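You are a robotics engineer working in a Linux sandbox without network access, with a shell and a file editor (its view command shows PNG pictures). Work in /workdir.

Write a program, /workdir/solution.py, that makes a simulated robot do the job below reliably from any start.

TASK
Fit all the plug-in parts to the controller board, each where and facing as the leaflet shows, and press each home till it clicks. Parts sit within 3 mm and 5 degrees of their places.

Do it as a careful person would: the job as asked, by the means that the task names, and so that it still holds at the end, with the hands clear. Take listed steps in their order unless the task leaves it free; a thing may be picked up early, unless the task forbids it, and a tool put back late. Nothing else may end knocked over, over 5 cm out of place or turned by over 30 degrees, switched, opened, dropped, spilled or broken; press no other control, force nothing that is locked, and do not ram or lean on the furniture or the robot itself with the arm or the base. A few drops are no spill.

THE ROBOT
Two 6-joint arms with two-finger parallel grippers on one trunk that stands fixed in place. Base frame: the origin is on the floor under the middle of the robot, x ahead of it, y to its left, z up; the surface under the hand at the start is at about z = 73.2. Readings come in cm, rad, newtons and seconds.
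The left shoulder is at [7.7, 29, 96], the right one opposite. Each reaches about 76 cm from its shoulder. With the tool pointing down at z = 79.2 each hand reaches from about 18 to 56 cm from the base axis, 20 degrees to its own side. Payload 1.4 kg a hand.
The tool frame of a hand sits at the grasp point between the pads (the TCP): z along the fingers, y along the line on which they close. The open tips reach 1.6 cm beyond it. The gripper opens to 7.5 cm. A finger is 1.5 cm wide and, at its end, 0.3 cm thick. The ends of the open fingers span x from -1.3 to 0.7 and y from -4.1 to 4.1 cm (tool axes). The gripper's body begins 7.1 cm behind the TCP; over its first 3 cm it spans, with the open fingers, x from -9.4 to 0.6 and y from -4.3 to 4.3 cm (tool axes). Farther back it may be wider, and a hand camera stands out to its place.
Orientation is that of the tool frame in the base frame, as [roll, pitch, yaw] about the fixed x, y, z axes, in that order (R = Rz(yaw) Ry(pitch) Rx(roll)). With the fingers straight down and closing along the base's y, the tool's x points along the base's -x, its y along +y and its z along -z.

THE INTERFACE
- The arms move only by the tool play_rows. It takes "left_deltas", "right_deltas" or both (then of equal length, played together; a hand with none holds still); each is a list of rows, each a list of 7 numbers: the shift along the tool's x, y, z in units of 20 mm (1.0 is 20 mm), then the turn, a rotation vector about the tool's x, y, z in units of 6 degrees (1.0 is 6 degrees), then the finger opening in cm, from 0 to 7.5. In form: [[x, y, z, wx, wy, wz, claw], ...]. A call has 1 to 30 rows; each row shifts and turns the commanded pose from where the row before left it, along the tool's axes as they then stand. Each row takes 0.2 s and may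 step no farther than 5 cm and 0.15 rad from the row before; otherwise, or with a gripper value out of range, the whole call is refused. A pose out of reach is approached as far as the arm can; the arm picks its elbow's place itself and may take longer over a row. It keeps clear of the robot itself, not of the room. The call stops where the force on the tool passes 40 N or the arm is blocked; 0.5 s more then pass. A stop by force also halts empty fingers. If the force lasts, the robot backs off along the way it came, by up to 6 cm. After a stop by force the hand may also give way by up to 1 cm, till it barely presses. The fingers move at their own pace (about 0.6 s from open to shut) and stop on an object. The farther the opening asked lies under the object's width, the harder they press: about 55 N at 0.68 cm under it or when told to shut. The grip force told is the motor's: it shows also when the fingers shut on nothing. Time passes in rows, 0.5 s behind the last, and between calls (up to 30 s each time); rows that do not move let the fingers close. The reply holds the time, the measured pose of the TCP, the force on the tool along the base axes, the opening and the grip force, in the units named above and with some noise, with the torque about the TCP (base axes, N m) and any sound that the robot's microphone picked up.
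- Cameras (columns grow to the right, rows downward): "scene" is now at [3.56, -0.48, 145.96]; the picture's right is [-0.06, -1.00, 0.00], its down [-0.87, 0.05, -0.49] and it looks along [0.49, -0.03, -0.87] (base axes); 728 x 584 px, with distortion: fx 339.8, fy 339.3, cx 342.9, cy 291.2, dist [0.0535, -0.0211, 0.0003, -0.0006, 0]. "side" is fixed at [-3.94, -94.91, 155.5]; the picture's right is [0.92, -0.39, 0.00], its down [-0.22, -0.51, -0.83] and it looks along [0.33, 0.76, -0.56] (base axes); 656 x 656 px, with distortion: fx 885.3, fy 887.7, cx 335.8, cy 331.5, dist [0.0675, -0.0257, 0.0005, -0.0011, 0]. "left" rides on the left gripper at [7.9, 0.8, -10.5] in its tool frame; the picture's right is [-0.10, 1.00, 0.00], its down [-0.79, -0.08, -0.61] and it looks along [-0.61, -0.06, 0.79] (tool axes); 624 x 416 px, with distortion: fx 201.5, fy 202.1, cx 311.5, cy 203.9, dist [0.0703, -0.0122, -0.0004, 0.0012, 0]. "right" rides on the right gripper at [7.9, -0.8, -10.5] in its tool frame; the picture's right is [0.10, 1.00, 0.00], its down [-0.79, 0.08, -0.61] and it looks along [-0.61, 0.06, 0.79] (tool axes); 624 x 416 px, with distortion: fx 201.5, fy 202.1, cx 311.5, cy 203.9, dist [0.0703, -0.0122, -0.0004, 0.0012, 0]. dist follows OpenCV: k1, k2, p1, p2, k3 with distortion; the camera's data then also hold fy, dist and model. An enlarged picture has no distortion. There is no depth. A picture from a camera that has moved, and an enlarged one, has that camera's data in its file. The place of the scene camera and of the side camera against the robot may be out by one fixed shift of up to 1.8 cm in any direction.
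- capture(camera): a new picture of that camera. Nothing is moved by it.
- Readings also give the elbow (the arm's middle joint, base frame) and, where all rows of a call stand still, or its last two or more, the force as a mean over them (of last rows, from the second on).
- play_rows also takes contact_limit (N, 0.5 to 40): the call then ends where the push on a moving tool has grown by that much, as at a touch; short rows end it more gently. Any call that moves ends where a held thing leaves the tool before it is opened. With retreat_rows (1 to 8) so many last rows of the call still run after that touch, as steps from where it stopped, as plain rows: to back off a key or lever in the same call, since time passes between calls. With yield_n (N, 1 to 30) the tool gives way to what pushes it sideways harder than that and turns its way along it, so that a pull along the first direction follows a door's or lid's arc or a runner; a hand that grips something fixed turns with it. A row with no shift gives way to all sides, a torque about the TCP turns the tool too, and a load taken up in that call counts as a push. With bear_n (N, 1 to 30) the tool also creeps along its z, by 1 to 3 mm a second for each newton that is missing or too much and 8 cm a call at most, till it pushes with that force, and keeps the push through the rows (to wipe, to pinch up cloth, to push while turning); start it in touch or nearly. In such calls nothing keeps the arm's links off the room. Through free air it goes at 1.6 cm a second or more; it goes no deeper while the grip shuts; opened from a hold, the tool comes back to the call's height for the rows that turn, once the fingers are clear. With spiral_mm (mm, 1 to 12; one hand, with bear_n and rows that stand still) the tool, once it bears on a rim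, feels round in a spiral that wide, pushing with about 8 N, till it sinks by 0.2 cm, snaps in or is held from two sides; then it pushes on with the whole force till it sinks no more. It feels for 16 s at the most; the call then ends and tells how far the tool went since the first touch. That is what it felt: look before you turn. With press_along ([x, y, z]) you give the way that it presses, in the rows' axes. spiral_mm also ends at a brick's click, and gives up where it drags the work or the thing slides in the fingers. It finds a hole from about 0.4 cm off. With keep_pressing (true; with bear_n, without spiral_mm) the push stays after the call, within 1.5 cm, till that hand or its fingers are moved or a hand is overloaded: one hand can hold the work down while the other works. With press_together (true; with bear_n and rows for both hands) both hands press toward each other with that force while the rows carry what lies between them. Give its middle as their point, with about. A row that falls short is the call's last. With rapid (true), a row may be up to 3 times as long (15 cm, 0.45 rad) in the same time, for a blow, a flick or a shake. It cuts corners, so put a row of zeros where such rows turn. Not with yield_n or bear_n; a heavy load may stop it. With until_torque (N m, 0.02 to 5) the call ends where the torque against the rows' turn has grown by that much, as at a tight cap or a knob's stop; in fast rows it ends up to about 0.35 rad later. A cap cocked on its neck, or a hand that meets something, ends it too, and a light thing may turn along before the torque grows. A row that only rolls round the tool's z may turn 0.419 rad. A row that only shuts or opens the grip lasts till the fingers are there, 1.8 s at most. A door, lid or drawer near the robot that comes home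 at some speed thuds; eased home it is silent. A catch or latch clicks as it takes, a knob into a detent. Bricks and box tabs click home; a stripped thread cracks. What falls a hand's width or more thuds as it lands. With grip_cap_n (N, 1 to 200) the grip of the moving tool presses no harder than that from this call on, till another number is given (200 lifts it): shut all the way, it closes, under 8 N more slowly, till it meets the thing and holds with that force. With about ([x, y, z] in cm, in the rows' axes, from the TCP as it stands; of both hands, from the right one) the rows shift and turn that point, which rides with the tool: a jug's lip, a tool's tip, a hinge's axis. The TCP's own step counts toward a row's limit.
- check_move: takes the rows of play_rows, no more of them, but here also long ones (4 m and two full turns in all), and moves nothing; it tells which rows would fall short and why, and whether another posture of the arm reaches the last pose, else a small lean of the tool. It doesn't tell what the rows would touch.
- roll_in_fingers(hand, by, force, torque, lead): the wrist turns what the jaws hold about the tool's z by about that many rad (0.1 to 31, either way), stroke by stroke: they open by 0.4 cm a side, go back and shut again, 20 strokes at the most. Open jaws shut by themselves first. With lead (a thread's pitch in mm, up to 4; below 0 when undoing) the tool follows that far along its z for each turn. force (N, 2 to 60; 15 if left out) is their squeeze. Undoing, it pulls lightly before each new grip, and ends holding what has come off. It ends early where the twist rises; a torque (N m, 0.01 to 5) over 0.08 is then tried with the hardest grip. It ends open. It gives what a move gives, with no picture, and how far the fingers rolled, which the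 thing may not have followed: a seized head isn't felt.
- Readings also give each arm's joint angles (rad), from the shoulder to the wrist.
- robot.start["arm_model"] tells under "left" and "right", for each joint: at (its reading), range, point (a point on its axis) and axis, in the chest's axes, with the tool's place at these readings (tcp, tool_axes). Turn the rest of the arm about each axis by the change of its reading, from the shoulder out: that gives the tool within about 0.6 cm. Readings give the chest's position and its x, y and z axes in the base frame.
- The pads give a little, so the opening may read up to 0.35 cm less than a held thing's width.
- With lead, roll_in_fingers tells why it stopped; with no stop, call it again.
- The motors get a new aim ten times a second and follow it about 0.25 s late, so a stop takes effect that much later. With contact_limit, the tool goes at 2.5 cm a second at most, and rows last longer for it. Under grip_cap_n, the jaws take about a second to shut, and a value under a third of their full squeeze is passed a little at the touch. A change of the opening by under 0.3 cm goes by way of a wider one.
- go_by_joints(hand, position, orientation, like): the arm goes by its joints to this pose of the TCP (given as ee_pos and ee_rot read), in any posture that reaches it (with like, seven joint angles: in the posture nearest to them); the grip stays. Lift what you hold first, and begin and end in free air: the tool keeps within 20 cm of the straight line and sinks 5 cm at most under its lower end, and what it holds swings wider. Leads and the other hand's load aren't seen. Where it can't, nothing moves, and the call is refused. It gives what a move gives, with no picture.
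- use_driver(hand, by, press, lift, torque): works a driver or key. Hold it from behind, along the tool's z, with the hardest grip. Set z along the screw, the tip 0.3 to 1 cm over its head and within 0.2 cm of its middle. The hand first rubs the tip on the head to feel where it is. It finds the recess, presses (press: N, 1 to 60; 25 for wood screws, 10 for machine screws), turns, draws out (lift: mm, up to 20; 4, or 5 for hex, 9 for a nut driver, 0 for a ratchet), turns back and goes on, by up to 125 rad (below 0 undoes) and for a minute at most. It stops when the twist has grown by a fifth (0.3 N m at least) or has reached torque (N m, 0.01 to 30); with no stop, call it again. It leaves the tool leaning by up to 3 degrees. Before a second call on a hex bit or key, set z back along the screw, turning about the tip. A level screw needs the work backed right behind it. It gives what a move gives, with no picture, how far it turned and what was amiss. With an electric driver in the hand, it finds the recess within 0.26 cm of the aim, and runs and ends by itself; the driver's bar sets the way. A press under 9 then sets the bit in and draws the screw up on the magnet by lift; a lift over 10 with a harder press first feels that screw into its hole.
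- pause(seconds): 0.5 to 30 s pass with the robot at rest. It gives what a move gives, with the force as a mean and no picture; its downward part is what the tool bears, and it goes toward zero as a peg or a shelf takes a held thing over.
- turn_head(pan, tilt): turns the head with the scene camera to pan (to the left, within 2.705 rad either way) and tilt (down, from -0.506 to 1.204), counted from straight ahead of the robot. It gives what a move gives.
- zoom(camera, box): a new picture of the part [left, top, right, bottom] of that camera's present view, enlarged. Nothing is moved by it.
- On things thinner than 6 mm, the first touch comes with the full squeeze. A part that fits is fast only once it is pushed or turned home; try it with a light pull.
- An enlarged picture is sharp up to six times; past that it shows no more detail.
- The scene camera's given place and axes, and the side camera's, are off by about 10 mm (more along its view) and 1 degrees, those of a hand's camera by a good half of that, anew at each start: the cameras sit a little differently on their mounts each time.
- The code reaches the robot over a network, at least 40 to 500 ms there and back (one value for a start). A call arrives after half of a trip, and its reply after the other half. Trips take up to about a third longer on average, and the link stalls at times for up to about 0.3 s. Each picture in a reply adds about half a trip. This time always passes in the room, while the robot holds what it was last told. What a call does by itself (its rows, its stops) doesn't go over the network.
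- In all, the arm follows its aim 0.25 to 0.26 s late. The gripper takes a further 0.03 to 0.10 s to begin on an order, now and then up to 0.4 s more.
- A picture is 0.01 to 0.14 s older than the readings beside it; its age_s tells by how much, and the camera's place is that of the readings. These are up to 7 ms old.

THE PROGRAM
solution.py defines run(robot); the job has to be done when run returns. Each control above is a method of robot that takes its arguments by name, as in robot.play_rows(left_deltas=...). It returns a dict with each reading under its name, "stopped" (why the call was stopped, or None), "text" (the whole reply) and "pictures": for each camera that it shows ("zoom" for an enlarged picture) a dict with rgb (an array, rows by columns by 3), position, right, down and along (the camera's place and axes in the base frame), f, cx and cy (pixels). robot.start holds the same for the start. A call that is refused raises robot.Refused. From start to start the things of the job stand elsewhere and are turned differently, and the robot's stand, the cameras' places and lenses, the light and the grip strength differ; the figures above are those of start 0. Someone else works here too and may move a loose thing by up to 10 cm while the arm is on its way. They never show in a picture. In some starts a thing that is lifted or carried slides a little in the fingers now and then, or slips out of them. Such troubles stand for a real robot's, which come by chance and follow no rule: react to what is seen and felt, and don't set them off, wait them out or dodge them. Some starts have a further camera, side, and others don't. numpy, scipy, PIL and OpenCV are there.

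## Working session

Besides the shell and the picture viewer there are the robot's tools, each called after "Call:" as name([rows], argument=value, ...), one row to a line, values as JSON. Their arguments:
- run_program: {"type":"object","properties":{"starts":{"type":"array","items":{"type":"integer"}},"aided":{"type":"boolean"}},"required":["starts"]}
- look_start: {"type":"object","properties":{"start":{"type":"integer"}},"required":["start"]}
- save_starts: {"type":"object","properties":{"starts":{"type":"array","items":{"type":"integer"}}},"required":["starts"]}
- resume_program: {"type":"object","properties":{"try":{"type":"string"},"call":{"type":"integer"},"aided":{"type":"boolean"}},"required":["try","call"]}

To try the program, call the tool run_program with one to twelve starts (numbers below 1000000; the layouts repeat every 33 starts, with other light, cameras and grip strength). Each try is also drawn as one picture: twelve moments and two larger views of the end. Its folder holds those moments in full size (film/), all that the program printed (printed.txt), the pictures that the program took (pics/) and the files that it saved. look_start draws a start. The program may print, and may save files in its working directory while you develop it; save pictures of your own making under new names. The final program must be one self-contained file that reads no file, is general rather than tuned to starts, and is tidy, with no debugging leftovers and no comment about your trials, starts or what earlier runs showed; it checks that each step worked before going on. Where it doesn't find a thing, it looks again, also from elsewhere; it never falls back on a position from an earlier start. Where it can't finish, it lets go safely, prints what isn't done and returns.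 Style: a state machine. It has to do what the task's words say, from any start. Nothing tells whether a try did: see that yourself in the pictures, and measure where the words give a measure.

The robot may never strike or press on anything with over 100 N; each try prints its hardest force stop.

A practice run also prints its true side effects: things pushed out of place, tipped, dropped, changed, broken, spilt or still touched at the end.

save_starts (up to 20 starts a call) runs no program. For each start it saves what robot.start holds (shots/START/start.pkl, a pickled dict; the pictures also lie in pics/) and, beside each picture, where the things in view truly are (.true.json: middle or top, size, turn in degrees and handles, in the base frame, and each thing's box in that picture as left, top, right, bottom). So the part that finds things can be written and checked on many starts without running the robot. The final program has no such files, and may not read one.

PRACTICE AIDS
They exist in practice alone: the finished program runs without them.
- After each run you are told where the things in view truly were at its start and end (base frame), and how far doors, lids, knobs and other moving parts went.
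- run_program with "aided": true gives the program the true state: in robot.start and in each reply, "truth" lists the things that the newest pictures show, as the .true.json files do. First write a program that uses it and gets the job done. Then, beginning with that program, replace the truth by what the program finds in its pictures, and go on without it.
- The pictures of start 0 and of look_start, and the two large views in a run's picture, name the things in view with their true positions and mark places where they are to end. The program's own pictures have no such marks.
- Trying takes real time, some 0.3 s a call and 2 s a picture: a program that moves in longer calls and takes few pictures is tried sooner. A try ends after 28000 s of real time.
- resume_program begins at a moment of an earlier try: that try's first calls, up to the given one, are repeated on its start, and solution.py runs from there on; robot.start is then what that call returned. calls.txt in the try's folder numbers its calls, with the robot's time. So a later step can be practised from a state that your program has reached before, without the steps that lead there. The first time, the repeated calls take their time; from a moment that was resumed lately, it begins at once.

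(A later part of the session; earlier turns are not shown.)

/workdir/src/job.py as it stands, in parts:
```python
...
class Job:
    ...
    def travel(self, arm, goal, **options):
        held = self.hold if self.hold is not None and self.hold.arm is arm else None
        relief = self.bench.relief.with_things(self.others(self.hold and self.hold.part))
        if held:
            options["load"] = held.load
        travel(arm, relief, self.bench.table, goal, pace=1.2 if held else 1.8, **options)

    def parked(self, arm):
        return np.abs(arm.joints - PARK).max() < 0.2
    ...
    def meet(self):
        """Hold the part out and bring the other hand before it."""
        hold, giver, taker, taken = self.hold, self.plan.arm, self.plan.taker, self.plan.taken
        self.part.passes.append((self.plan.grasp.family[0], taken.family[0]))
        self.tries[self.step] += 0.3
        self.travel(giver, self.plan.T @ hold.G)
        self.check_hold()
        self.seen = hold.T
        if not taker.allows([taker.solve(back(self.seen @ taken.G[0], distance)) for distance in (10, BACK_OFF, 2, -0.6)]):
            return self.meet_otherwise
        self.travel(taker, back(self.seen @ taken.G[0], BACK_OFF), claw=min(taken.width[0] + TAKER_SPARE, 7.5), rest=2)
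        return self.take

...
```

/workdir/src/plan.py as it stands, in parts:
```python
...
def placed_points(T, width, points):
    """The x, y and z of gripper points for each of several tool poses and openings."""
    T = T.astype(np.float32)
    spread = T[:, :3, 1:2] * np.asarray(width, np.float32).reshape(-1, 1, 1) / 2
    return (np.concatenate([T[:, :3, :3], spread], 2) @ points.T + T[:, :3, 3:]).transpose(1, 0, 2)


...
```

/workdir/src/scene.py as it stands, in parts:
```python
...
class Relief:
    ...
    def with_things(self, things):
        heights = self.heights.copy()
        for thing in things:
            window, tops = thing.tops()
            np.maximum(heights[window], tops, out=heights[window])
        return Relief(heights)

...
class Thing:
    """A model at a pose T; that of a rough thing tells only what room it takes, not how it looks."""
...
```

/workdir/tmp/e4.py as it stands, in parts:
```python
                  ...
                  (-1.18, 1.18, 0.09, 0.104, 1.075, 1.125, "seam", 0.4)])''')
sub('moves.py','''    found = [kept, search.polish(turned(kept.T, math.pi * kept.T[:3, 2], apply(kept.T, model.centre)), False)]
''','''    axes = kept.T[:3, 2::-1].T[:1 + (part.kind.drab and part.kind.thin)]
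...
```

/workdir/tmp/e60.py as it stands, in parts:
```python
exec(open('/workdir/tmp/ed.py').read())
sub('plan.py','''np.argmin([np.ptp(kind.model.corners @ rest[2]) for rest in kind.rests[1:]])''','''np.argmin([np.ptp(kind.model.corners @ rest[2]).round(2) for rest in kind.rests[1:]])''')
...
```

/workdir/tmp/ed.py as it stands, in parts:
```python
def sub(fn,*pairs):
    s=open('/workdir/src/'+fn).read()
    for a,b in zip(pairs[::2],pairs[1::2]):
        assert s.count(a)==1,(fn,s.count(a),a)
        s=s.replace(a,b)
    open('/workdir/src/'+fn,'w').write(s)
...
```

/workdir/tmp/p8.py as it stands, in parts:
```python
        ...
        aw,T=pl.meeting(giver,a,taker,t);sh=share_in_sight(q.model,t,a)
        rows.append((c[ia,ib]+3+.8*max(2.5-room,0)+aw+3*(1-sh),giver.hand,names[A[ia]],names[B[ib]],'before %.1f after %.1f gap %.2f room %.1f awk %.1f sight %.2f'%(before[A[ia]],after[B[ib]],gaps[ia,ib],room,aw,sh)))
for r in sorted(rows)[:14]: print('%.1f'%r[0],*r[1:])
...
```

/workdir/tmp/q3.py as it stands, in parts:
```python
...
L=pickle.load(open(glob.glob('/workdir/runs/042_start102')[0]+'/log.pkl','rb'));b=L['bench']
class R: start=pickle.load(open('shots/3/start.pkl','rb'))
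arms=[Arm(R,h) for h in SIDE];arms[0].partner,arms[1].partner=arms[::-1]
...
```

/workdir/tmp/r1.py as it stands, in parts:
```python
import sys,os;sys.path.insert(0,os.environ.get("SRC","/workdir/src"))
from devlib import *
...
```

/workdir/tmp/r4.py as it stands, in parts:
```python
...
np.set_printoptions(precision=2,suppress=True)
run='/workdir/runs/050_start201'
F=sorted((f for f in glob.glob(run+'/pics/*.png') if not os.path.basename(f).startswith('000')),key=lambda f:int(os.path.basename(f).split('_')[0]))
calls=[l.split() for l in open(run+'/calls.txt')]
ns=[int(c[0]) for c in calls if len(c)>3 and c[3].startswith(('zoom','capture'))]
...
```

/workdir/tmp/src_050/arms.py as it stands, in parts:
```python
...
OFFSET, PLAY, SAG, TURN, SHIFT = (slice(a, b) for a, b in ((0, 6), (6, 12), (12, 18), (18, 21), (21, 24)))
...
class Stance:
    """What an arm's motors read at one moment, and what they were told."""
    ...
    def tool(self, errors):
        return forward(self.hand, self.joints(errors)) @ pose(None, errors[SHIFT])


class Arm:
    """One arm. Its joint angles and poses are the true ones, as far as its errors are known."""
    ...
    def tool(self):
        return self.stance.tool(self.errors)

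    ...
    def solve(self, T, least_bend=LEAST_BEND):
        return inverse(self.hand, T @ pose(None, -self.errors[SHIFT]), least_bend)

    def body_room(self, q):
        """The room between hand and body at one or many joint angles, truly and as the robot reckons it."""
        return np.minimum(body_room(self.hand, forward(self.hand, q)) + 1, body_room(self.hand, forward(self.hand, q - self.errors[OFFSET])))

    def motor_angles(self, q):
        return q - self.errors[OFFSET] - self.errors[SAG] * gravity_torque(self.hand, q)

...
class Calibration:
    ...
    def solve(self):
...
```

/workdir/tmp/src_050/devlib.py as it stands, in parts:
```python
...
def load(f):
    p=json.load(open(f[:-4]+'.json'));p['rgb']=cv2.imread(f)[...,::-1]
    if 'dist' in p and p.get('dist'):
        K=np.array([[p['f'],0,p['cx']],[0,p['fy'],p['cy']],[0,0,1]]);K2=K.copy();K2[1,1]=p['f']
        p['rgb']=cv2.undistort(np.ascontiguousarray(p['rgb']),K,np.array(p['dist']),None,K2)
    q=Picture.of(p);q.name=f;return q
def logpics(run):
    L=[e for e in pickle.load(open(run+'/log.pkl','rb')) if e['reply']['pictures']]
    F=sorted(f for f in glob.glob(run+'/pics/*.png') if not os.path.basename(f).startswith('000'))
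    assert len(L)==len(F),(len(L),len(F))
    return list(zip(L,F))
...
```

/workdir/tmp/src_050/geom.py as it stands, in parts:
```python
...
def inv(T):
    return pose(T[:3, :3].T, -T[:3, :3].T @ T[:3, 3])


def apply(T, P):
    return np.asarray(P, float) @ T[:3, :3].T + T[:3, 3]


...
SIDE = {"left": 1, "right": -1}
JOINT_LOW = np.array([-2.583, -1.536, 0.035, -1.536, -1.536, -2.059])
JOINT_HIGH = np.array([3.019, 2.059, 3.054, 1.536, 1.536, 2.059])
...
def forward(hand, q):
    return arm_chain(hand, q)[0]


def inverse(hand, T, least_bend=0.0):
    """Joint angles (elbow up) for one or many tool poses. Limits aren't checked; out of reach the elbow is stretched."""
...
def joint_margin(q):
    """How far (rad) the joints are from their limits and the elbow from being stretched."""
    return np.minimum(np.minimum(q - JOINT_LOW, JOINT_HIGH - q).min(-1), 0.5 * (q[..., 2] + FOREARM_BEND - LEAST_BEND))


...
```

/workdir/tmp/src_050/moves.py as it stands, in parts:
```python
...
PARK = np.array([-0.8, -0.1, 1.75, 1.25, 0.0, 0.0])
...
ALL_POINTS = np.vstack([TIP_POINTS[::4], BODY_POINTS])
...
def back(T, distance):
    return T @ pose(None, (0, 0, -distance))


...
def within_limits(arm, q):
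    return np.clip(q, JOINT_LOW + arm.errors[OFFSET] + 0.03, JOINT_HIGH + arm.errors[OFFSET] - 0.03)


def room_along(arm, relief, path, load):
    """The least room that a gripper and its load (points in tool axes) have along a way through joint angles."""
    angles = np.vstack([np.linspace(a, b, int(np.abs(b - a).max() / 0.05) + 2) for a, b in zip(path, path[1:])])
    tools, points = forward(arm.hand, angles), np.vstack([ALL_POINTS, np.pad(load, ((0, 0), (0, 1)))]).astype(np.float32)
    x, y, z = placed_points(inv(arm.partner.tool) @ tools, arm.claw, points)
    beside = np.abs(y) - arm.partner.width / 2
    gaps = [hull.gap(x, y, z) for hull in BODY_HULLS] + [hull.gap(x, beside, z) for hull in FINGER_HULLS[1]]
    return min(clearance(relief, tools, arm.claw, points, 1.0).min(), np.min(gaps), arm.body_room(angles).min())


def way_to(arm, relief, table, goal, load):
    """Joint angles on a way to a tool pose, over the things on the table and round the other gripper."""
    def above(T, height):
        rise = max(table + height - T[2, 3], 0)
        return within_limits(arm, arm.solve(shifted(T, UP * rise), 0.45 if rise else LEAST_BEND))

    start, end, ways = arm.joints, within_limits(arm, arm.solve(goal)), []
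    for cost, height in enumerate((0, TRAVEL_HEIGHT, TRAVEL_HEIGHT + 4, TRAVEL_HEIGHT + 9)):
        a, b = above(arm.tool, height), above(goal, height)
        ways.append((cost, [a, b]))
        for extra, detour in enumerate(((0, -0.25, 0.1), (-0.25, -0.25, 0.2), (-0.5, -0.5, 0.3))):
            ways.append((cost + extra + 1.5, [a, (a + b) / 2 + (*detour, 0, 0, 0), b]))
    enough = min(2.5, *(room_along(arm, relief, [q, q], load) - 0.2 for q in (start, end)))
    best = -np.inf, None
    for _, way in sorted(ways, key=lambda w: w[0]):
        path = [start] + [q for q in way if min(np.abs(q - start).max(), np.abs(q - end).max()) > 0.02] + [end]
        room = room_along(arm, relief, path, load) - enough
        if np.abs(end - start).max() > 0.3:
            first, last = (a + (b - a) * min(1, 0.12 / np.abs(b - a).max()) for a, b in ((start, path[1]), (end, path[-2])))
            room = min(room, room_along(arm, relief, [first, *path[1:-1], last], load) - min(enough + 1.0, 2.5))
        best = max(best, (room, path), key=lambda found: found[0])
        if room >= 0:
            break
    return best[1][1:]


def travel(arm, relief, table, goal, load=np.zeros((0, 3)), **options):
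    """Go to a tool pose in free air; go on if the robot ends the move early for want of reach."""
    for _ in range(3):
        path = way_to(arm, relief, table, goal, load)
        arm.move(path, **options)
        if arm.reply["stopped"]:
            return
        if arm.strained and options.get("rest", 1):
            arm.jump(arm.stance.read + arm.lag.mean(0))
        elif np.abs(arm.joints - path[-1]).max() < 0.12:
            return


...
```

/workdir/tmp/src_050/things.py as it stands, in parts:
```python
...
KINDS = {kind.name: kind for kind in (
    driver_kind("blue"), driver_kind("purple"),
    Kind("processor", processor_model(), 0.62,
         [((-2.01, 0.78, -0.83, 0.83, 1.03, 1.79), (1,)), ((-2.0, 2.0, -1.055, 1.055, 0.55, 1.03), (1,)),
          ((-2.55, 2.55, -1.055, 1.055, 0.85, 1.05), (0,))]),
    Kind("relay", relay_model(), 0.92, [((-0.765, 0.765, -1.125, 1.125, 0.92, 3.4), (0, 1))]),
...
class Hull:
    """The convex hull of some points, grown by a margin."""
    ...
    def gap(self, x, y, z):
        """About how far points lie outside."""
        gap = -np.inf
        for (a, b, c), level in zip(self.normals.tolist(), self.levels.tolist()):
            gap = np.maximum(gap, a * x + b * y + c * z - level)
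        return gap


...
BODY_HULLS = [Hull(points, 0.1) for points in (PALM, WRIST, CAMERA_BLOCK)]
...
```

```bash
cd /workdir; cat src/arms.py
```

```text
from things import *

# ---------------------------------------------------------------- an arm: its errors, its moves and its camera

STIFFNESS = np.array([80.0, 80.0, 80.0, 10.0, 10.0, 10.0])
FRICTION_LAG = np.array([0.0085, 0.027, 0.019, 0.02, 0.017, 0.016])
LAG_BIAS = np.array([0.0, -0.004, -0.003, 0.0, 0.0, 0.0])
FLEX = 0.055
LINK_WEIGHTS = np.array([13.7, 9.8, 4.4, 3.9, 5.9])
HAND_PICTURE = np.array([624, 416])
# An arm's errors: joint offsets, play against the motor's pull, sag per N m, the camera's turn about the TCP, the TCP's shift.
OFFSET, PLAY, SAG, TURN, SHIFT = (slice(a, b) for a, b in ((0, 6), (6, 12), (12, 18), (18, 21), (21, 24)))
ERROR_MEAN = np.concatenate([np.zeros(6), [0.0025, 0.0, 0.0, 0.0, 0.001, 0.0003],
                             [0, 0.0008, 0.0005, 0.004, 0.004, 0], np.zeros(6)])
ERROR_SPREAD = np.concatenate([[0.015, 0.015, 0.02, 0.05, 0.05, 0.06], np.full(6, 0.001),
                               [1e-6, 0.0006, 0.0006, 0.004, 0.004, 1e-6], np.full(3, 0.012), np.full(3, 0.1)])


def gravity_torque(hand, q):
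    T, points, axes = arm_chain(hand, q)
    centres = np.vstack([(points[1:4] + points[2:5]) / 2, points[4], apply(T, (-4.4, 0, -9))])
    arm = centres[None] - points[:, None]
    torque = (axes[:, None, 1] * arm[..., 0] - axes[:, None, 0] * arm[..., 1]) * LINK_WEIGHTS / 100
    return np.triu(torque, -1).sum(1)


def point_jacobian(hand, q, point):
    """How a point that rides on the tool (base frame) moves with each joint; 3 x 6."""
    _, points, axes = arm_chain(hand, q)
    return np.cross(axes, point - points).T


class Stance:
    """What an arm's motors read at one moment, and what they were told."""

    def __init__(self, hand, read, aim):
        self.hand, self.read, self.aim = hand, read, aim
        self.pull = np.tanh((aim - read) / (0.7 * FRICTION_LAG))
        self.load = gravity_torque(hand, read)

    def joints(self, errors):
        give = errors[PLAY] * self.pull + FLEX * (self.aim - self.read)
        return self.read + errors[OFFSET] - give + errors[SAG] * self.load

    def tool(self, errors):
        return forward(self.hand, self.joints(errors)) @ pose(None, errors[SHIFT])


class Arm:
    """One arm. Its joint angles and poses are the true ones, as far as its errors are known."""

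    def __init__(self, robot, hand):
        self.robot, self.hand, self.partner = robot, hand, None
        self.errors = ERROR_MEAN.copy()
        self.lag = LAG_BIAS + [-FRICTION_LAG, FRICTION_LAG]
        self.claw, self.adrift, self.sounds = 7.5, False, ""
        self.told = read_pose(robot.start, hand)
        self.aim = inverse(hand, self.told)
        self.hear(robot.start)
        own = robot.start["pictures"][hand]
        self.lens = own["f"], np.array([own["cx"], own["cy"]])
        self.mount = self.told_mount = inv(self.told) @ Picture.of(own).T
        self.gains = 1.0

    def hear(self, reply):
        self.reply = reply
        self.sounds += str(reply.get("heard", ""))
        coarse, fine = joints_of(reply, self.hand), inverse(self.hand, read_pose(reply, self.hand))
        self.stance = Stance(self.hand, fine if np.abs(fine - coarse).max() < 0.004 else coarse, self.aim)
        self.width = reply[self.hand + "_gripper_width"]

    @property
    def joints(self):
        return self.stance.joints(self.errors)

    @property
    def tool(self):
        return self.stance.tool(self.errors)

    def camera_on_tool(self, errors=None):
        return pose(rot((self.errors if errors is None else errors)[TURN])) @ self.mount

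    def camera(self, stance=None, errors=None):
        errors = self.errors if errors is None else errors
        return (stance or self.stance).tool(errors) @ self.camera_on_tool(errors)

    def solve(self, T, least_bend=LEAST_BEND):
        return inverse(self.hand, T @ pose(None, -self.errors[SHIFT]), least_bend)

    def body_room(self, q):
        """The room between hand and body at one or many joint angles, truly and as the robot reckons it."""
        return np.minimum(body_room(self.hand, forward(self.hand, q)) + 1, body_room(self.hand, forward(self.hand, q - self.errors[OFFSET])))

    def motor_angles(self, q):
        return q - self.errors[OFFSET] - self.errors[SAG] * gravity_torque(self.hand, q)

    def load_lag(self, q):
        """How much more than usual the shoulder lags under its load."""
        return 0.002 * (gravity_torque(self.hand, q)[1] - 8.5) * np.eye(6)[1]

    def lead(self, q, way):
        """How far the aim must lie beyond the joints to keep them going the given ways (-1 or 1 each)."""
        return (1 + FLEX) * np.where(way > 0, self.lag[1], self.lag[0]) + (self.errors[PLAY] + self.load_lag(q)) * way

    def rows_to(self, aims, claws):
        """The rows that give the motors these aims."""
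        rows, told, last = [], self.told, self.aim
        for aim, opening in zip(aims, claws):
            aim = np.clip(aim, JOINT_LOW + 0.01, JOINT_HIGH - 0.01)
            aim[2] = max(aim[2], 0.12 - FOREARM_BEND)
            n = int((np.abs(aim - last) @ (55, 55, 50, 25, 18, 5)) / 14.5 + np.abs(aim - last).sum() / 1.5) + 1
            n = max(n, int(angle_between(forward(self.hand, aim), told) / 0.36) + 1)
            for k in range(1, n + 1):
                T = forward(self.hand, last + (aim - last) * k / n)
                step, told = inv(told) @ T, T
                rows.append([*(step[:3, 3] / 2).tolist(), *(rotvec(step) / math.radians(6)).tolist(), float(opening)])
            last = aim
        return rows, last

    def play(self, aims, claw=None, **options):
        """Give the motors these aims, a row each."""
        claws = np.broadcast_to(self.claw if claw is None else claw, len(aims))
        rows, self.aim = self.rows_to(aims, claws)
        self.told, self.claw = forward(self.hand, self.aim), float(claws[-1])
        if any(np.linalg.norm(row[:3]) > 2.45 or np.linalg.norm(row[3:6]) > 1.4 for row in rows):
            options["rapid"] = True
        for k in range(0, len(rows), 30):
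            reply = self.robot.play_rows(**{self.hand + "_deltas": rows[k:k + 30]}, **options)
            if reply["stopped"] or "out of reach" in reply["text"]:
                self.halted(reply)
                if reply["stopped"]:
                    self.partner.halted(reply)
                else:
                    self.jump(self.aim + self.lag.mean(0))
                break
            self.hear(reply)

    def halted(self, reply):
        """Take in that the robot has set the commanded pose to the measured one."""
        self.told, self.aim, self.adrift = read_pose(reply, self.hand), joints_of(reply, self.hand), True
        self.hear(reply)

    def allows(self, path):
        """Whether the robot would let the arm go through these joint angles."""
        aims = [self.motor_angles(q) + self.lead(q, np.sign(q - last)) for last, q in zip([self.joints] + path, path)]
        rows = self.rows_to(aims, [self.claw] * len(path))[0]
        return len(rows) > 30 or "would fall short" not in self.robot.check_move(**{self.hand + "_deltas": rows})["text"]

    def jump(self, aim):
        """Go to an aim by the robot's own planner, if it can; that also puts the commanded pose beyond doubt."""
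        T = forward(self.hand, aim)
        try:
            reply = self.robot.go_by_joints(hand=self.hand, position=T[:3, 3].tolist(),
                                            orientation=Rotation.from_matrix(T[:3, :3]).as_euler("xyz").tolist())
        except self.robot.Refused:
            return
        self.aim, self.told, self.adrift = np.array(aim, float), T, False
        self.hear(reply)

    def move(self, path, claw=None, pace=1.0, rest=1, **options):
        """Go through the joint angles of a path, leading each joint by its friction, and ease to rest."""
        q, aims = self.joints, []
        begin, lead = q, np.clip(self.aim - self.motor_angles(q), *(0.6 * self.lag))
        for goal in path:
            A, B = forward(self.hand, q), forward(self.hand, goal)
            n = int(max(np.linalg.norm(B[:3, 3] - A[:3, 3]) / 4.5, np.abs(goal - q).max() / 0.2) / pace) + 1
            way = np.where(np.abs(goal - q) > 0.002, np.sign(goal - q), 0)
            lead = np.where(way == 0, lead, self.lead(goal, way))
            steps = np.append(np.arange(1, n), n - np.array((0.4, 0.1, 0) if rest and goal is path[-1] else (0,)))
            aims += [self.motor_angles(q + (goal - q) * k / n) + lead for k in steps]
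            begin, q = q, goal
        self.play(aims + aims[-1:] * rest, claw, **options)
        self.learn_lag(np.where(np.abs(q - begin) > 0.01, way, 0) * (rest > 0))

    @property
    def strained(self):
        """Whether a joint is farther from its aim than friction explains."""
        return np.any(np.abs(self.aim - self.stance.read - self.lag.mean(0)) > 2.2 * FRICTION_LAG + 0.012)

    def creep(self, wanted, tries=10):
        """Nudge single joints till wanted(), the change that each still needs, is zero. True if it got there."""
        extra = np.zeros(6)
        for _ in range(tries):
            change, q = wanted(), self.joints
            if not change.any():
                return True
            way = np.sign(change)
            extra = np.where(extra * way > 0, extra, 0)
            easy = self.stance.read + np.clip(self.aim - self.stance.read, *(0.6 * self.lag))
            aim = np.where(way == 0, easy, self.motor_angles(q + change) + self.lead(q, way) + extra)
            self.play([aim, aim])
            extra = np.where((self.joints - q) * way < 0.4 * np.abs(change), extra + 0.0025 * way, 0)
        return not wanted().any()

    def push(self, q, point, force, rows=2):
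        """Exert a force (base axes) at a point, about the joint angles q."""
        torque = point_jacobian(self.hand, q, point).T @ np.asarray(force, float) / 100
        aim = self.motor_angles(q) + self.lag.mean(0) + torque / STIFFNESS
        self.play([(self.aim + aim) / 2] + [aim] * rows)

    def slide(self, shift, point, force):
        """Shift the tool while a point that rides on it (tool axes) exerts a force (base axes)."""
        path = self.line(shifted(self.tool, shift), 0.4)
        way, aims = np.sign(path[-1] - self.joints), []
        for q in path + path[-1:]:
            torque = point_jacobian(self.hand, q, apply(forward(self.hand, q), point)).T @ force / 100
            aims.append(self.motor_angles(q) + self.lead(q, way) + torque / STIFFNESS)
        self.play(aims)

    def reach(self, goal, within=np.inf, **options):
        """Go straight to a tool pose, and make up for a miss of more than so much, with the wrist where it can."""
        def wanted():
            miss, changes = goal[:3, 3] - self.tool[:3, 3], []
            J = point_jacobian(self.hand, self.joints, self.tool[:3, 3])
            for joints in ([], [3, 4], [1, 3, 4], [2, 3, 4], [0, 3, 4]):
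                used = J * np.isin(range(6), joints)
                change = np.linalg.solve(used.T @ used + 3 * np.eye(6), used.T @ miss)
                left = np.linalg.norm(miss - J @ change)
                changes.append((left + 10 * np.abs(change).max(), change))
                if left < within and len(joints) < 3:
                    changes = changes[-1:]
                    break
            change = min(changes, key=lambda c: c[0])[1]
            return np.where(np.abs(change) * np.linalg.norm(J, axis=0) > 0.05, change, 0)

        self.move(self.line(goal), **options)
        if within < np.inf and np.linalg.norm(self.tool[:3, 3] - goal[:3, 3]) > 0.7:
            self.move([self.solve(goal)])
        self.creep(wanted, 3)

    def learn_lag(self, way):
        lag = self.aim - self.stance.read - self.load_lag(self.joints) * way
        for j in np.flatnonzero(way):
            if 0.3 < lag[j] * way[j] / FRICTION_LAG[j] < 2.0:
                self.lag[int(way[j] > 0), j] += 0.15 * (lag[j] - self.lag[int(way[j] > 0), j])

    def line(self, goal, step=1.5):
        """Joint angles along the straight way to a tool pose."""
        start = self.tool
        n = int(max(np.linalg.norm(goal[:3, 3] - start[:3, 3]) / step, angle_between(start, goal) / 0.1)) + 1
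        return [self.solve(blend(start, goal, k / n)) for k in range(1, n + 1)]

    def grip(self, claw, rows=3, **options):
        self.play([self.aim] * rows, claw, **options)

    def shut(self, force):
        self.grip(0.0, 4, grip_cap_n=force)

    def holds(self, width, over=0.5):
        """Whether the fingers have stopped on something of about this width."""
        return max(width - 0.6, 0.25 * width) < self.width < width + over

    def look(self, target=None, zoom=3.0):
        """An enlarged picture of the hand's camera around a point (base frame), with the fingers as blockers."""
        f, centre = self.lens
        if target is not None:
            P = apply(inv(self.camera()), target)
            centre = centre + f * P[:2] / P[2]
        half = HAND_PICTURE / zoom / 2
        centre = np.clip(centre, half, HAND_PICTURE - half)
        frame = np.concatenate([centre - half, centre + half]).round().astype(int).tolist()
        reply = self.robot.zoom(camera=self.hand, box=frame)
        self.sounds += str(reply.get("heard", ""))
        picture = Picture.of(reply["pictures"]["zoom"])
        picture.balance(self.gains)
        self.stance = Stance(self.hand, inverse(self.hand, picture.T @ inv(self.told_mount)), self.aim)
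        picture.stance, picture.width = self.stance, self.width
        self.add_fingers(picture)
        return picture

    def add_fingers(self, picture):
        hulls = gripper_hulls(inv(self.camera_on_tool()), picture.width)
        picture.blockers = hulls[:1] + hulls[len(BODY_HULLS):]

    def find_fingers(self, pictures):
        """Correct the camera's place on the tool by where the open fingers lie in these pictures."""
        ends = np.repeat(FINGER_OUTLINE[:-1], 4, axis=0)
        along = np.repeat(np.diff(FINGER_OUTLINE, axis=0), 4, axis=0)
        outline = ends + along * np.tile((0.15, 0.38, 0.62, 0.85), len(FINGER_OUTLINE) - 1)[:, None]
        V = inv(self.mount)
        sets = []
        for picture in pictures:
            for side in (-1, 1):
                Q = apply(V, outline * (1, side, 1) + (0, side * picture.width / 2, 0))
                t = picture.project(Q + 0.01 * (along * (1, side, 1)) @ V[:3, :3].T) - picture.project(Q)
                sets.append((picture, Q, side * t[:, ::-1] * (-1, 1) / np.linalg.norm(t, axis=1, keepdims=True)))

        def contrast(shifts):
            total = 0.0
            for picture, Q, inward in sets:
                uv = picture.project(Q + shifts[:, None])
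                outside, inside = (picture.sample(uv + s * gap * inward) for s in (-1, 1))
                dark = 1 / (1 + (inside.max(-1) / 130) ** 6) / (1 + (np.ptp(inside, axis=-1) / 30) ** 4)
                step = np.linalg.norm(outside - inside, axis=-1)
                total = total + (dark * step / (step + 40)).mean(1)
            return total / len(sets)

        shift = np.zeros(3)
        for spans, counts in (((1.4, 1.4, 2.4), (29, 29, 17)), ((0.12, 0.12, 0.36), (9, 9, 13)), ((0.04, 0.04, 0.1), (9, 9, 11))):
            gap = max(1.5, 1.2 * spans[0] / counts[0] * pictures[0].f / 13)
            grid = np.stack(np.meshgrid(*(np.linspace(-s, s, n) for s, n in zip(spans, counts))), -1).reshape(-1, 3)
            scores = contrast(shift + grid)
            shift = shift + grid[np.argmax(scores)]
        self.mount = inv(shifted(V, shift))
        return scores.max(), shift


class Calibration:
    """The board's pose and both arms' errors, fitted to all sights of the board from the hands."""

    def __init__(self, arms, board):
        self.arms, self.first_guess, self.board, self.sights = arms, board, board, []
        self.state = np.zeros(4 + 24 * len(arms))
        self.spread = np.concatenate([(0.015, 1.5, 1.5, 0.3)] + [ERROR_SPREAD] * len(arms))

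    def add(self, arm, picture, fitted):
        """Take in the board's fitted pose in a hand's picture."""
        doubt = 4 * np.linalg.inv(fitted.information + 1e-6 * np.eye(6))
        doubt += np.linalg.inv(information(0.0015, 0.035))
        self.sights.append((arm, picture.stance, fitted.T, np.linalg.cholesky(np.linalg.inv(doubt)).T))
        self.solve()

    def fix_board(self):
        """Keep the board's pose as it is from now on."""
        self.first_guess, self.state[:4], self.spread[:4] = self.board, 0.0, 1e-4

    def solve(self):
        for _ in range(3):
            H = np.diag(1 / self.spread ** 2)
            b = -H @ self.state
            for arm, stance, seen, weight in self.sights:
                miss, J = self.system(arm, stance, seen)
                miss, J = weight @ miss, weight @ J
                trust = 1 / (1 + miss @ miss / 40)
                H += trust * J.T @ J
                b += trust * J.T @ miss
            self.state += np.linalg.solve(H, b)
            self.board = pose(rz(self.state[0]) @ self.first_guess[:3, :3], self.first_guess[:3, 3] + self.state[1:4])
            for k, arm in enumerate(self.arms):
                arm.errors = ERROR_MEAN + self.state[4 + 24 * k:28 + 24 * k]

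    def system(self, arm, stance, seen):
        """How far the board is seen from where it is expected, and how that expectation changes with the state."""
        flange, points, axes = arm_chain(arm.hand, stance.joints(arm.errors))
        tool = flange @ pose(None, arm.errors[SHIFT])
        V = inv(tool @ arm.camera_on_tool())
        centre = apply(self.board, BOARD.centre)

        def turns(axes, points):
            return np.hstack([axes, np.cross(axes, centre - points)]).T

        joints, R = turns(axes, points), tool[:3, :3]
        J = np.zeros((6, len(self.state)))
        J[:, :1] = turns(np.array([[0.0, 0.0, 1.0]]), self.board[:3, 3])
        J[3:, 1:4] = np.eye(3)
        k = 4 + 24 * self.arms.index(arm)
        J[:, k:k + 24] = -np.hstack([joints, -joints * stance.pull, joints * stance.load, turns(R.T, tool[:3, 3]),
                                     np.vstack([np.zeros((3, 3)), R])])
        return pose_error(seen, V @ self.board, BOARD.centre), np.vstack([V[:3, :3] @ J[:3], V[:3, :3] @ J[3:]])
```

```bash
cd /workdir; grep -n -A32 "^class Hull" src/*.py | cut -d- -f3- | cut -c1-170; grep -c "JUMP" runs/04[25]_start*/dev.txt | tr '\n' ' ' | sed 's/runs.//g; s/.dev.txt//g'; grep -h -B3 -A1 "JUMP" runs/04[256]_start*/dev.txt | grep -v extra | grep "^\[" | awk '{print $4,$5,$6}' | sort | uniq -c | sort -rn | head
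```

```text
src/things.py:188:class Hull:
    """The convex hull of some points, grown by a margin."""

    def __init__(self, points, margin=0.0):
        planes = np.unique(ConvexHull(points).equations.round(4), axis=0)
        self.normals, self.levels = planes[:, :3], margin - planes[:, 3]

    def depths(self, C, rays):
        room = self.levels - self.normals @ inv(C)[:3, 3]
        rate = rays @ C[:3, :3] @ self.normals.T
        reach = room / np.where(np.abs(rate) < 1e-9, 1e-9, rate)
        near, far = np.where(rate < 0, reach, 0).max(1), np.where(rate >= 0, reach, np.inf).min(1)
        return np.where(near < far, near, np.inf)

    def gap(self, x, y, z):
        """About how far points lie outside."""
        gap = -np.inf
        for (a, b, c), level in zip(self.normals.tolist(), self.levels.tolist()):
            gap = np.maximum(gap, a * x + b * y + c * z - level)
        return gap


def finger_hulls(side):
    corners = [[(x, side * y, z) for x in (x0, x1) for y in (0, thick)] for z, x0, x1, thick in FINGER]
    return [Hull(sum(corners[:3], []), 0.04), Hull(sum(corners[2:4], []), 0.1), Hull(sum(corners[3:], []), 0.1)]


def finger_section(z):
    """A finger's least and greatest x and its thickness at z."""
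    table = np.array(FINGER)[::-1]
    return [np.interp(z, table[:, 0], table[:, k]) for k in (1, 2, 3)]


042_start101:0 042_start102:3 042_start103:0 042_start107:0 042_start113:0 042_start115:0 042_start119:0 042_start93:0 042_start96:0 042_start97:1 042_start98:0 042_start99:0 045_start133:1 045_start137:0 045_start138:0 045_start139:0 045_start141:0 045_start142:0 045_start143:0 045_start144:0 045_start145:0 045_start147:0 045_start149:1 045_start150:9       2 take bridge 
      2 meet bridge 
      1 search grey plug
      1 recover green fuse
      1 look_around grey plug
      1 look_around green fuse
      1 inspect relay 
      1 hand_over relay 
      1 find_parts grey plug
      1 decide red fuse
```

```bash
cd /workdir; grep -v extra runs/042_start102/dev.txt | grep -B14 -A12 "JUMP" | cut -c1-200 | tail -70; cat > tmp/r5.py <<'E'
import sys,os;sys.path.insert(0,os.environ.get("SRC","/workdir/src"))
from devlib import *
from job import *
import moves
run='/workdir/runs/050_start201'
F=sorted((f for f in glob.glob(run+'/pics/*.png') if not os.path.basename(f).startswith('000')),key=lambda f:int(os.path.basename(f).split('_')[0]))
calls=[l.split() for l in open(run+'/calls.txt')]
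ns=[int(c[0]) for c in calls if len(c)>3 and c[3].startswith(('zoom','capture'))]
class R: start=pickle.load(open('shots/3/start.pkl','rb'))
arms=[Arm(R,h) for h in SIDE]
for n,a in ((736,arms[0]),(744,arms[1]),(748,arms[1]),(752,arms[1]),(758,arms[0])):
    T=load(F[ns.index(n)]).T@inv(a.told_mount);q=inverse(a.hand,T);print(n,'tcp',T[:3,3],'z',T[:3,2],'y',T[:3,1],'q',q,'body',body_room(a.hand,T))
print(JOINT_LOW,JOINT_HIGH)
E
python tmp/r5.py
```

```text
TROUBLE the grey plug isn't where it was
[631 t1308 r1342] recover grey plug
[634 t1317 r1345] look_around grey plug
[643 t1318 r1355] find_parts grey plug
[643 t1318 r1361] choose 
[643 t1318 r1363] approach grey plug
   plan 10.8 r x-120- tip[0.0, 0.29, 0.97] pass > x+15- tip[0.0, -0.55, 1.19] gap 0.42 3.2 [36. -1. 86.]
   #645 locate 0.15 None
TROUBLE the grey plug isn't where it was
[645 t1336 r1371] recover grey plug
[648 t1346 r1375] look_around grey plug
[657 t1348 r1386] find_parts grey plug
[657 t1348 r1389] choose 
[657 t1348 r1389] search grey plug
   #675 JUMP [-19.  20. -29. -87. 131. -37.]
[690 t1459 r1480] look_around grey plug
[700 t1466 r1493] find_parts grey plug
[700 t1466 r1495] choose 
[700 t1466 r1497] approach grey plug
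   plan NONE
TROUBLE no way to pick up the grey plug
[700 t1466 r1506] recover grey plug
[700 t1466 r1506] look_around grey plug
[709 t1486 r1521] find_parts grey plug
[709 t1486 r1523] choose 
[709 t1486 r1525] approach grey plug
   plan NONE
--
   #973 locate 1.13 [ 0.2  0.7 -0.1] [-0.52 -0.32  0.05]
   plan 6.5 l z+15+ tip[1.29, -1.1, 3.42] pass > y-15- tip[-0.73, 0.0, 3.72] gap 1.08 2.7 [44. -1. 86.]
[973 t2087 r2122] straddle bridge
   #974 check every row is in reach
   reach 2 calls [0.04 0.01 0.04]
   reach 1 calls [-0.06 -0.02  0.06]
[977 t2100 r2126] grasp bridge
[978 t2102 r2127] lift bridge
[979 t2104 r2128] inspect bridge
   #980 hold 0.59 w1.25 [0.1 0.1 0.1] [-0.04 -0.01  0.  ]
[980 t2104 r2130] decide bridge
   next 5.7 l z+15+ tip[1.27, -0.92, 3.43] pass > y-15- tip[-0.73, 0.0, 3.72] gap 1.09 2.7 [44. -1. 86.]
[980 t2104 r2130] meet bridge
   #982 hold 0.59 w1.25 [ 0.2 -0.1  0.3] [-0.01 -0.03  0.01]
   #985 JUMP [ 116.    6.  -10. -111. -154.   41.]
   #987 JUMP [ 119.  -32.  -36. -131. -204.   27.]
[988 t2126 r2145] take bridge
   #989 passed 0.63 [ 2.7  0.2 -1.3] [-0.23 -0.76 -0.57]
   reach 4 calls [-0.03  0.18  0.09]
   #994 passed 0.69 [-0.  -0.4 -0.5] [ 0.07  0.04 -0.1 ]
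   reach 2 calls [0.02 0.04 0.06]
   #997 check every row is in reach
[998 t2138 r2155] hand_over bridge
[1002 t2148 r2161] inspect bridge
   #1003 hold 0.72 w3.91 [0.8 0.2 0.7] [-0.04 -0.   -0.08]
[1003 t2148 r2162] decide bridge
   next 2.8 r y-15- tip[-0.66, -0.01, 3.53] fit
[1003 t2148 r2162] align bridge
736 tcp [42.634  1.958 93.113] z [-0.205 -0.864 -0.46 ] y [-0.921  0.33  -0.209] q [ 0.281  0.744  1.522  0.783 -1.09   1.437] body 22.611133723151088
744 tcp [40.202 -7.626 92.229] z [ 0.88  -0.474 -0.024] y [0.349 0.61  0.711] q [ 0.987  0.454  2.423 -1.041  1.479  1.055] body 9.192867649914621
748 tcp [38.772 -0.069 91.588] z [ 0.986 -0.151 -0.07 ] y [0.155 0.676 0.721] q [ 1.068  0.477  2.408 -1.112  1.213  0.998] body 8.296942685681062
752 tcp [38.847 -0.242 91.938] z [ 0.985 -0.161 -0.069] y [0.161 0.674 0.721] q [ 1.066  0.464  2.405 -1.094  1.222  1.   ] body 8.629662496443611
758 tcp [33.773  2.07  86.902] z [-0.407 -0.799 -0.442] y [-0.892  0.245  0.379] q [ 0.348  0.735  1.856  0.795 -1.098  1.733] body 12.38326523918624
[-2.583 -1.536  0.035 -1.536 -1.536 -2.059] [3.019 2.059 3.054 1.536 1.536 2.059]
```

```bash
cd /workdir; cat > tmp/r6.py <<'E'
import sys,os;sys.path.insert(0,os.environ.get("SRC","/workdir/src"))
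from devlib import *
from job import *
L=pickle.load(open('/workdir/runs/042_start102/log.pkl','rb'));b=L['bench']
for t in L['trace']:
    if 980<=t['n']<=990: print(t['n'],t['hand'],t['tool'][:3,3],'q',t['q'],'lag',(t['aim']*1000).round(),'F',t['F'])
class R: start=pickle.load(open('shots/3/start.pkl','rb'))
arms=[Arm(R,h) for h in SIDE];arms[0].partner,arms[1].partner=arms[::-1]
for a,e in zip(arms,L['errors']): a.errors=e
e=[e for e in L['log'] if e['n']==982][0];T=e['camera']@e['C2']
giver=[t for t in L['trace'] if t['n']<=982 and t['hand']=='left'][-1]
end=[t for t in L['trace'] if t['n']==988 and t['hand']=='right'][-1]
def put(a,q,w): a.stance=Stance(a.hand,a.motor_angles(q),a.motor_angles(q));a.width=a.claw=w
put(arms[0],giver['q'],1.25);put(arms[1],PARK,end['claw'])
relief=b.relief.with_things([Thing(KINDS[k].model,P) for k,P in e['others']])
path=[arms[1].joints]+way_to(arms[1],relief,b.table,end['tool'],np.zeros((0,3)))
print(np.array(path));H=Hull(KINDS['bridge'].model.corners)
for a,c in zip(path,path[1:]):
    for s in np.linspace(0,1,21):
        q=a+(c-a)*s;tool=forward('right',q);x,y,z=placed_points((inv(T)@tool)[None],end['claw'],ALL_POINTS)
        if H.gap(x,y,z).min()<6: print('%.2f'%s,tool[:3,3],'bridge gap %.1f'%H.gap(x,y,z).min(),'room %.1f'%room_along(arms[1],relief,[q,q],np.zeros((0,3))))
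E
timeout 100 python tmp/r6.py
```

```text
981 left [41.478  3.206 87.356] q [ 0.306  0.761  1.524  0.906 -0.774  1.601] lag [ -4.  21.  20. -25. -30.  18.] F [ 1. -0.  1.]
983 right [37.141 -7.184 86.281] q [ 1.037  0.491  2.544 -0.838  1.341  1.508] lag [ 119.    8.  -10. -112. -152.   53.] F [ 14. -12.  -0.]
984 right [37.071 -7.086 86.28 ] q [ 1.04   0.493  2.544 -0.838  1.343  1.521] lag [ 116.    6.  -10. -111. -154.   41.] F [ 14. -12.  -0.]
985 right [37.841 -8.549 86.383] q [ 1.007  0.505  2.546 -0.869  1.372  1.495] lag [ 37. -16.  -4.  22. -35.  26.] F [10. -5. -2.]
986 right [37.212 -7.414 86.604] q [ 1.037  0.486  2.539 -0.817  1.363  1.535] lag [ 119.  -32.  -36. -131. -204.   27.] F [ 13. -13.  -4.]
987 right [37.843 -8.78  86.451] q [ 1.007  0.506  2.542 -0.856  1.389  1.502] lag [ 34. -25.  -8.  29. -34.  33.] F [ 9. -4. -2.]
988 right [34.343  1.165 87.74 ] q [ 1.159  0.48   2.508 -0.934  1.164  1.567] lag [  4. -28. -11. -20. -15.  -2.] F [ 1. -2. -2.]
990 right [37.627  1.09  86.387] q [ 1.049  0.541  2.462 -0.993  1.025  1.461] lag [ -9.  19. -15. -22. -15. -21.] F [-3. -2.  3.]
[[-0.8   -0.1    1.75   1.25  -0.    -0.   ]
 [ 1.159  0.48   2.508 -0.934  1.164  1.567]]
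0.60 [ 48.049 -21.995  88.286] bridge gap 3.1 room 9.9
0.65 [ 47.737 -18.386  87.806] bridge gap 1.8 room 6.9
0.70 [ 46.964 -14.856  87.448] bridge gap 0.3 room 4.9
0.75 [ 45.746 -11.477  87.212] bridge gap 0.8 room 3.6
0.80 [44.112 -8.315 87.095] bridge gap -0.8 room 4.2
0.85 [42.101 -5.431 87.093] bridge gap -0.9 room 5.1
0.90 [39.762 -2.878 87.2  ] bridge gap 0.6 room 4.1
0.95 [37.151 -0.701 87.408] bridge gap 0.9 room 4.2
1.00 [34.331  1.068 87.709] bridge gap 4.0 room 3.7
```

```bash
cd /workdir; cat > tmp/e61.py <<'E'
exec(open('/workdir/tmp/ed.py').read())
sub('moves.py','''def room_along(arm, relief, path, load):
    """The least room that a gripper and its load (points in tool axes) have along a way through joint angles."""''','''def room_along(arm, relief, path, load, other_loads):
    """The least room that a gripper and its load (points in tool axes) have along a way through joint angles.
    other_loads are hulls of what the other hand holds, in its tool's axes."""''')
sub('moves.py','for hull in BODY_HULLS] + [hull.gap(x, beside, z)','for hull in (*BODY_HULLS, *other_loads)] + [hull.gap(x, beside, z)')
sub('moves.py','''def way_to(arm, relief, table, goal, load):
    """Joint angles on a way to a tool pose, over the things on the table and round the other gripper."""
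''','''def way_to(arm, relief, table, goal, load, other_loads):
    """Joint angles on a way to a tool pose, over the things on the table and round the other gripper and its load."""
    def room_on(path):
        return room_along(arm, relief, path, load, other_loads)

''')
sub('moves.py','''    enough = min(2.5, *(room_along(arm, relief, [q, q], load) - 0.2 for q in (start, end)))''','''    for distance, T in itertools.product((4, 8) if other_loads else (), (goal, arm.tool)):
        behind = arm.solve(back(T, distance))
        if joint_margin(behind - arm.errors[OFFSET]) > 0.03:
            ways.append((0.3 * distance, [behind]))
    enough = min(2.5, *(room_on([q, q]) - 0.2 for q in (start, end)))''')
sub('moves.py','room = room_along(arm, relief, path, load) - enough','room = room_on(path) - enough')
sub('moves.py','room_along(arm, relief, [first, *path[1:-1], last], load)','room_on([first, *path[1:-1], last])')
sub('moves.py','def travel(arm, relief, table, goal, load=np.zeros((0, 3)), **options):','def travel(arm, relief, table, goal, load=np.zeros((0, 3)), other_loads=(), **options):')
sub('moves.py','path = way_to(arm, relief, table, goal, load)','path = way_to(arm, relief, table, goal, load, other_loads)')
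sub('job.py','''            options["load"] = held.load
''','''            options["load"] = held.load
        elif self.hold is not None:
            options["other_loads"] = [Hull(self.hold.load)]
''')
E
python tmp/e61.py; cat > tmp/r7.py <<'E'
import sys,os;sys.path.insert(0,"/workdir/src")
from devlib import *
from job import *
import time
Z=np.zeros((0,3));n=0;same=0;tt=0
def put(a,q,w): a.stance=Stance(a.hand,a.motor_angles(q),a.motor_angles(q));a.width=a.claw=w
for r in sorted(glob.glob('/workdir/runs/04[25]_start*'))[int(sys.argv[1])::2]:
    L=pickle.load(open(r+'/log.pkl','rb'));b=L['bench']
    class R: start=pickle.load(open('shots/3/start.pkl','rb'))
    arms=[Arm(R,h) for h in SIDE];arms[0].partner,arms[1].partner=arms[::-1]
    for a,e in zip(arms,L['errors']): a.errors=e
    A={a.hand:a for a in arms};tr=L['trace']
    for e in L['log']:
        if e['state']=='meet' and 'C2' in e:
            g=A[e['hand']];t=g.partner;T=e['camera']@e['C2']
            gq=[x for x in tr if x['n']<=e['n'] and x['hand']==g.hand][-1]
            after=[x for x in tr if x['n']>e['n']];k=next((i for i,x in enumerate(after) if x['state']!='meet'),0)
            if k==0: continue
            end=after[k-1];put(g,gq['q'],gq['w']);put(t,PARK,end['claw']);tool=end['tool'];cases=[('in',g,t,tool)]
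        else: continue
        relief=b.relief.with_things([Thing(KINDS[k].model,P) for k,P in e['others']])
        H=[Hull(apply(inv(g.tool)@T,KINDS[e['kind']].model.outline))]
        for what in ('in','out'):
            if what=='out':
                ho=[x for x in after if x['state'] in('hand_over','inspect','decide','meet_otherwise')][:12]
                ho=[x for x in ho if x['state']=='hand_over' and x['hand']==g.hand]
                tq=[x for x in after if x['state']=='take' and x['hand']==t.hand and ho and x['n']<ho[0]['n']]
                if len(ho)<4 or not tq or ho[0]['n']>e['n']+40: continue
                put(t,tq[-1]['q'],tq[-1]['w']);put(g,ho[2]['q'],ho[2]['claw']);mover=g;goal=forward(g.hand,PARK);H=[Hull(apply(inv(t.tool)@T,KINDS[e['kind']].model.outline))]
            else: mover,goal=t,tool
            old=[mover.joints]+way_to(mover,relief,b.table,goal,Z,());t0=time.time();new=[mover.joints]+way_to(mover,relief,b.table,goal,Z,H);tt+=time.time()-t0
            n+=1
            ro,rn=room_along(mover,relief,old,Z,H),room_along(mover,relief,new,Z,H)
            if len(old)==len(new) and np.allclose(old,new) and rn>0.8: same+=1;continue
            print(r[-8:],e['n'],e['kind'],what,'old %.1f(%d) new %.1f(%d)'%(ro,len(old),rn,len(new)),'ends %.1f %.1f'%tuple(room_along(mover,relief,[q,q],Z,H) for q in (new[0],new[-1])),'without load: %.1f > %.1f'%(room_along(mover,relief,old,Z,()),room_along(mover,relief,new,Z,())))
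print(n,'same',same,'time',tt/n)
E
(timeout 200 python tmp/r7.py 1 > tmp/r7b.txt 2>&1 &); timeout 200 python tmp/r7.py 0; sleep 3; cat tmp/r7b.txt
```

```text
start101 476 red fuse in old 3.1(3) new 3.2(3) ends 6.6 3.5 without load: 3.1 > 3.2
start101 659 green fuse in old 0.7(3) new 0.7(3) ends 6.6 1.0 without load: 0.7 > 0.7
start113 41 bridge in old 0.8(2) new 0.8(2) ends 6.9 0.8 without load: 5.3 > 5.3
start113 543 red fuse in old 2.1(3) new 2.8(3) ends 6.9 3.2 without load: 2.1 > 2.8
start113 629 green fuse in old 3.1(3) new 3.0(3) ends 6.9 3.2 without load: 3.1 > 3.0
_start96 750 red fuse in old 2.6(3) new 3.1(3) ends 6.4 3.5 without load: 2.6 > 3.1
start133 266 relay out old 0.7(2) new 0.7(2) ends 0.7 5.9 without load: 1.3 > 1.3
start133 528 card out old 1.8(2) new 2.1(3) ends 2.1 6.3 without load: 2.9 > 4.3
start141 643 green fuse in old 2.1(2) new 2.9(3) ends 6.6 3.8 without load: 2.6 > 3.0
start141 646 green fuse in old 2.6(2) new 2.8(3) ends 6.6 3.4 without load: 3.4 > 3.4
start143 1188 bridge out old 1.3(2) new 1.3(3) ends 1.3 7.4 without load: 4.0 > 4.0
start145 884 bridge out old 0.8(2) new 0.8(2) ends 0.8 6.8 without load: 4.9 > 4.9
143 same 131 time 0.011510728956102492
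start102 893 red fuse in old 2.4(2) new 3.9(3) ends 7.3 3.9 without load: 3.1 > 4.5
start102 982 bridge in old -1.4(2) new -0.4(3) ends 6.0 3.7 without load: 3.6 > 3.5
_start93 583 red fuse in old 2.4(2) new 3.7(3) ends 6.7 3.7 without load: 3.0 > 3.7
_start97 928 bridge in old -0.7(2) new 3.4(3) ends 6.5 3.4 without load: 3.4 > 3.4
start144 513 green fuse in old 1.8(3) new 2.5(3) ends 7.1 2.9 without load: 1.8 > 2.5
start150 1318 green fuse out old 2.3(2) new 3.9(3) ends 3.9 6.5 without load: 3.6 > 4.9
97 same 91 time 0.01245575590231984
```

```bash
cd /workdir; cat > tmp/e62.py <<'E'
exec(open('/workdir/tmp/ed.py').read())
sub('moves.py','''    for distance, T in itertools.product((4, 8) if other_loads else (), (goal, arm.tool)):
        behind = arm.solve(back(T, distance))
        if joint_margin(behind - arm.errors[OFFSET]) > 0.03:
            ways.append((0.3 * distance, [behind]))
''','''    for q, joint, turn in itertools.product((end, start) if other_loads else (), (1, 2, 3, 4), (-0.25, 0.25, -0.5, 0.5)):
        ways.append((3 + 6 * abs(turn), [within_limits(arm, q + turn * np.eye(6)[joint] * (1, 0.7, 0.7, 1.5, 1.5, 1))]))
    for distance, T in itertools.product((4, 8) if other_loads else (), (goal, arm.tool)):
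        behind = arm.solve(back(T, distance))
        if joint_margin(behind - arm.errors[OFFSET]) > 0.03:
            ways.append((0.3 * distance, [behind]))
''')
E
python tmp/e62.py; (timeout 200 python tmp/r7.py 1 > tmp/r7b.txt 2>&1 &); timeout 200 python tmp/r7.py 0; sleep 3; cat tmp/r7b.txt
```

```text
start101 476 red fuse in old 3.1(3) new 3.2(3) ends 6.6 3.5 without load: 3.1 > 3.2
start101 659 green fuse in old 0.7(3) new 0.8(3) ends 6.6 1.0 without load: 0.7 > 0.8
start113 41 bridge in old 0.8(2) new 0.8(2) ends 6.9 0.8 without load: 5.3 > 5.3
start113 543 red fuse in old 2.1(3) new 2.8(3) ends 6.9 3.2 without load: 2.1 > 2.8
start113 629 green fuse in old 3.1(3) new 3.0(3) ends 6.9 3.2 without load: 3.1 > 3.0
_start96 750 red fuse in old 2.6(3) new 3.1(3) ends 6.4 3.5 without load: 2.6 > 3.1
start133 266 relay out old 0.7(2) new 0.7(2) ends 0.7 5.9 without load: 1.3 > 1.3
start133 528 card out old 1.8(2) new 2.1(3) ends 2.1 6.3 without load: 2.9 > 4.3
start141 643 green fuse in old 2.1(2) new 2.9(3) ends 6.6 3.8 without load: 2.6 > 3.0
start141 646 green fuse in old 2.6(2) new 2.8(3) ends 6.6 3.4 without load: 3.4 > 3.4
start143 1188 bridge out old 1.3(2) new 1.3(3) ends 1.3 7.4 without load: 4.0 > 4.0
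start145 884 bridge out old 0.8(2) new 0.8(2) ends 0.8 6.8 without load: 4.9 > 4.9
143 same 131 time 0.01581542808692772
start102 893 red fuse in old 2.4(2) new 3.9(3) ends 7.3 3.9 without load: 3.1 > 4.5
start102 982 bridge in old -1.4(2) new 1.9(3) ends 6.0 3.7 without load: 3.6 > 3.5
_start93 583 red fuse in old 2.4(2) new 3.7(3) ends 6.7 3.7 without load: 3.0 > 3.7
_start97 928 bridge in old -0.7(2) new 3.4(3) ends 6.5 3.4 without load: 3.4 > 3.4
start144 513 green fuse in old 1.8(3) new 2.5(3) ends 7.1 2.9 without load: 1.8 > 2.5
start150 1318 green fuse out old 2.3(2) new 3.9(3) ends 3.9 6.5 without load: 3.6 > 4.9
97 same 91 time 0.016178718547231144
```

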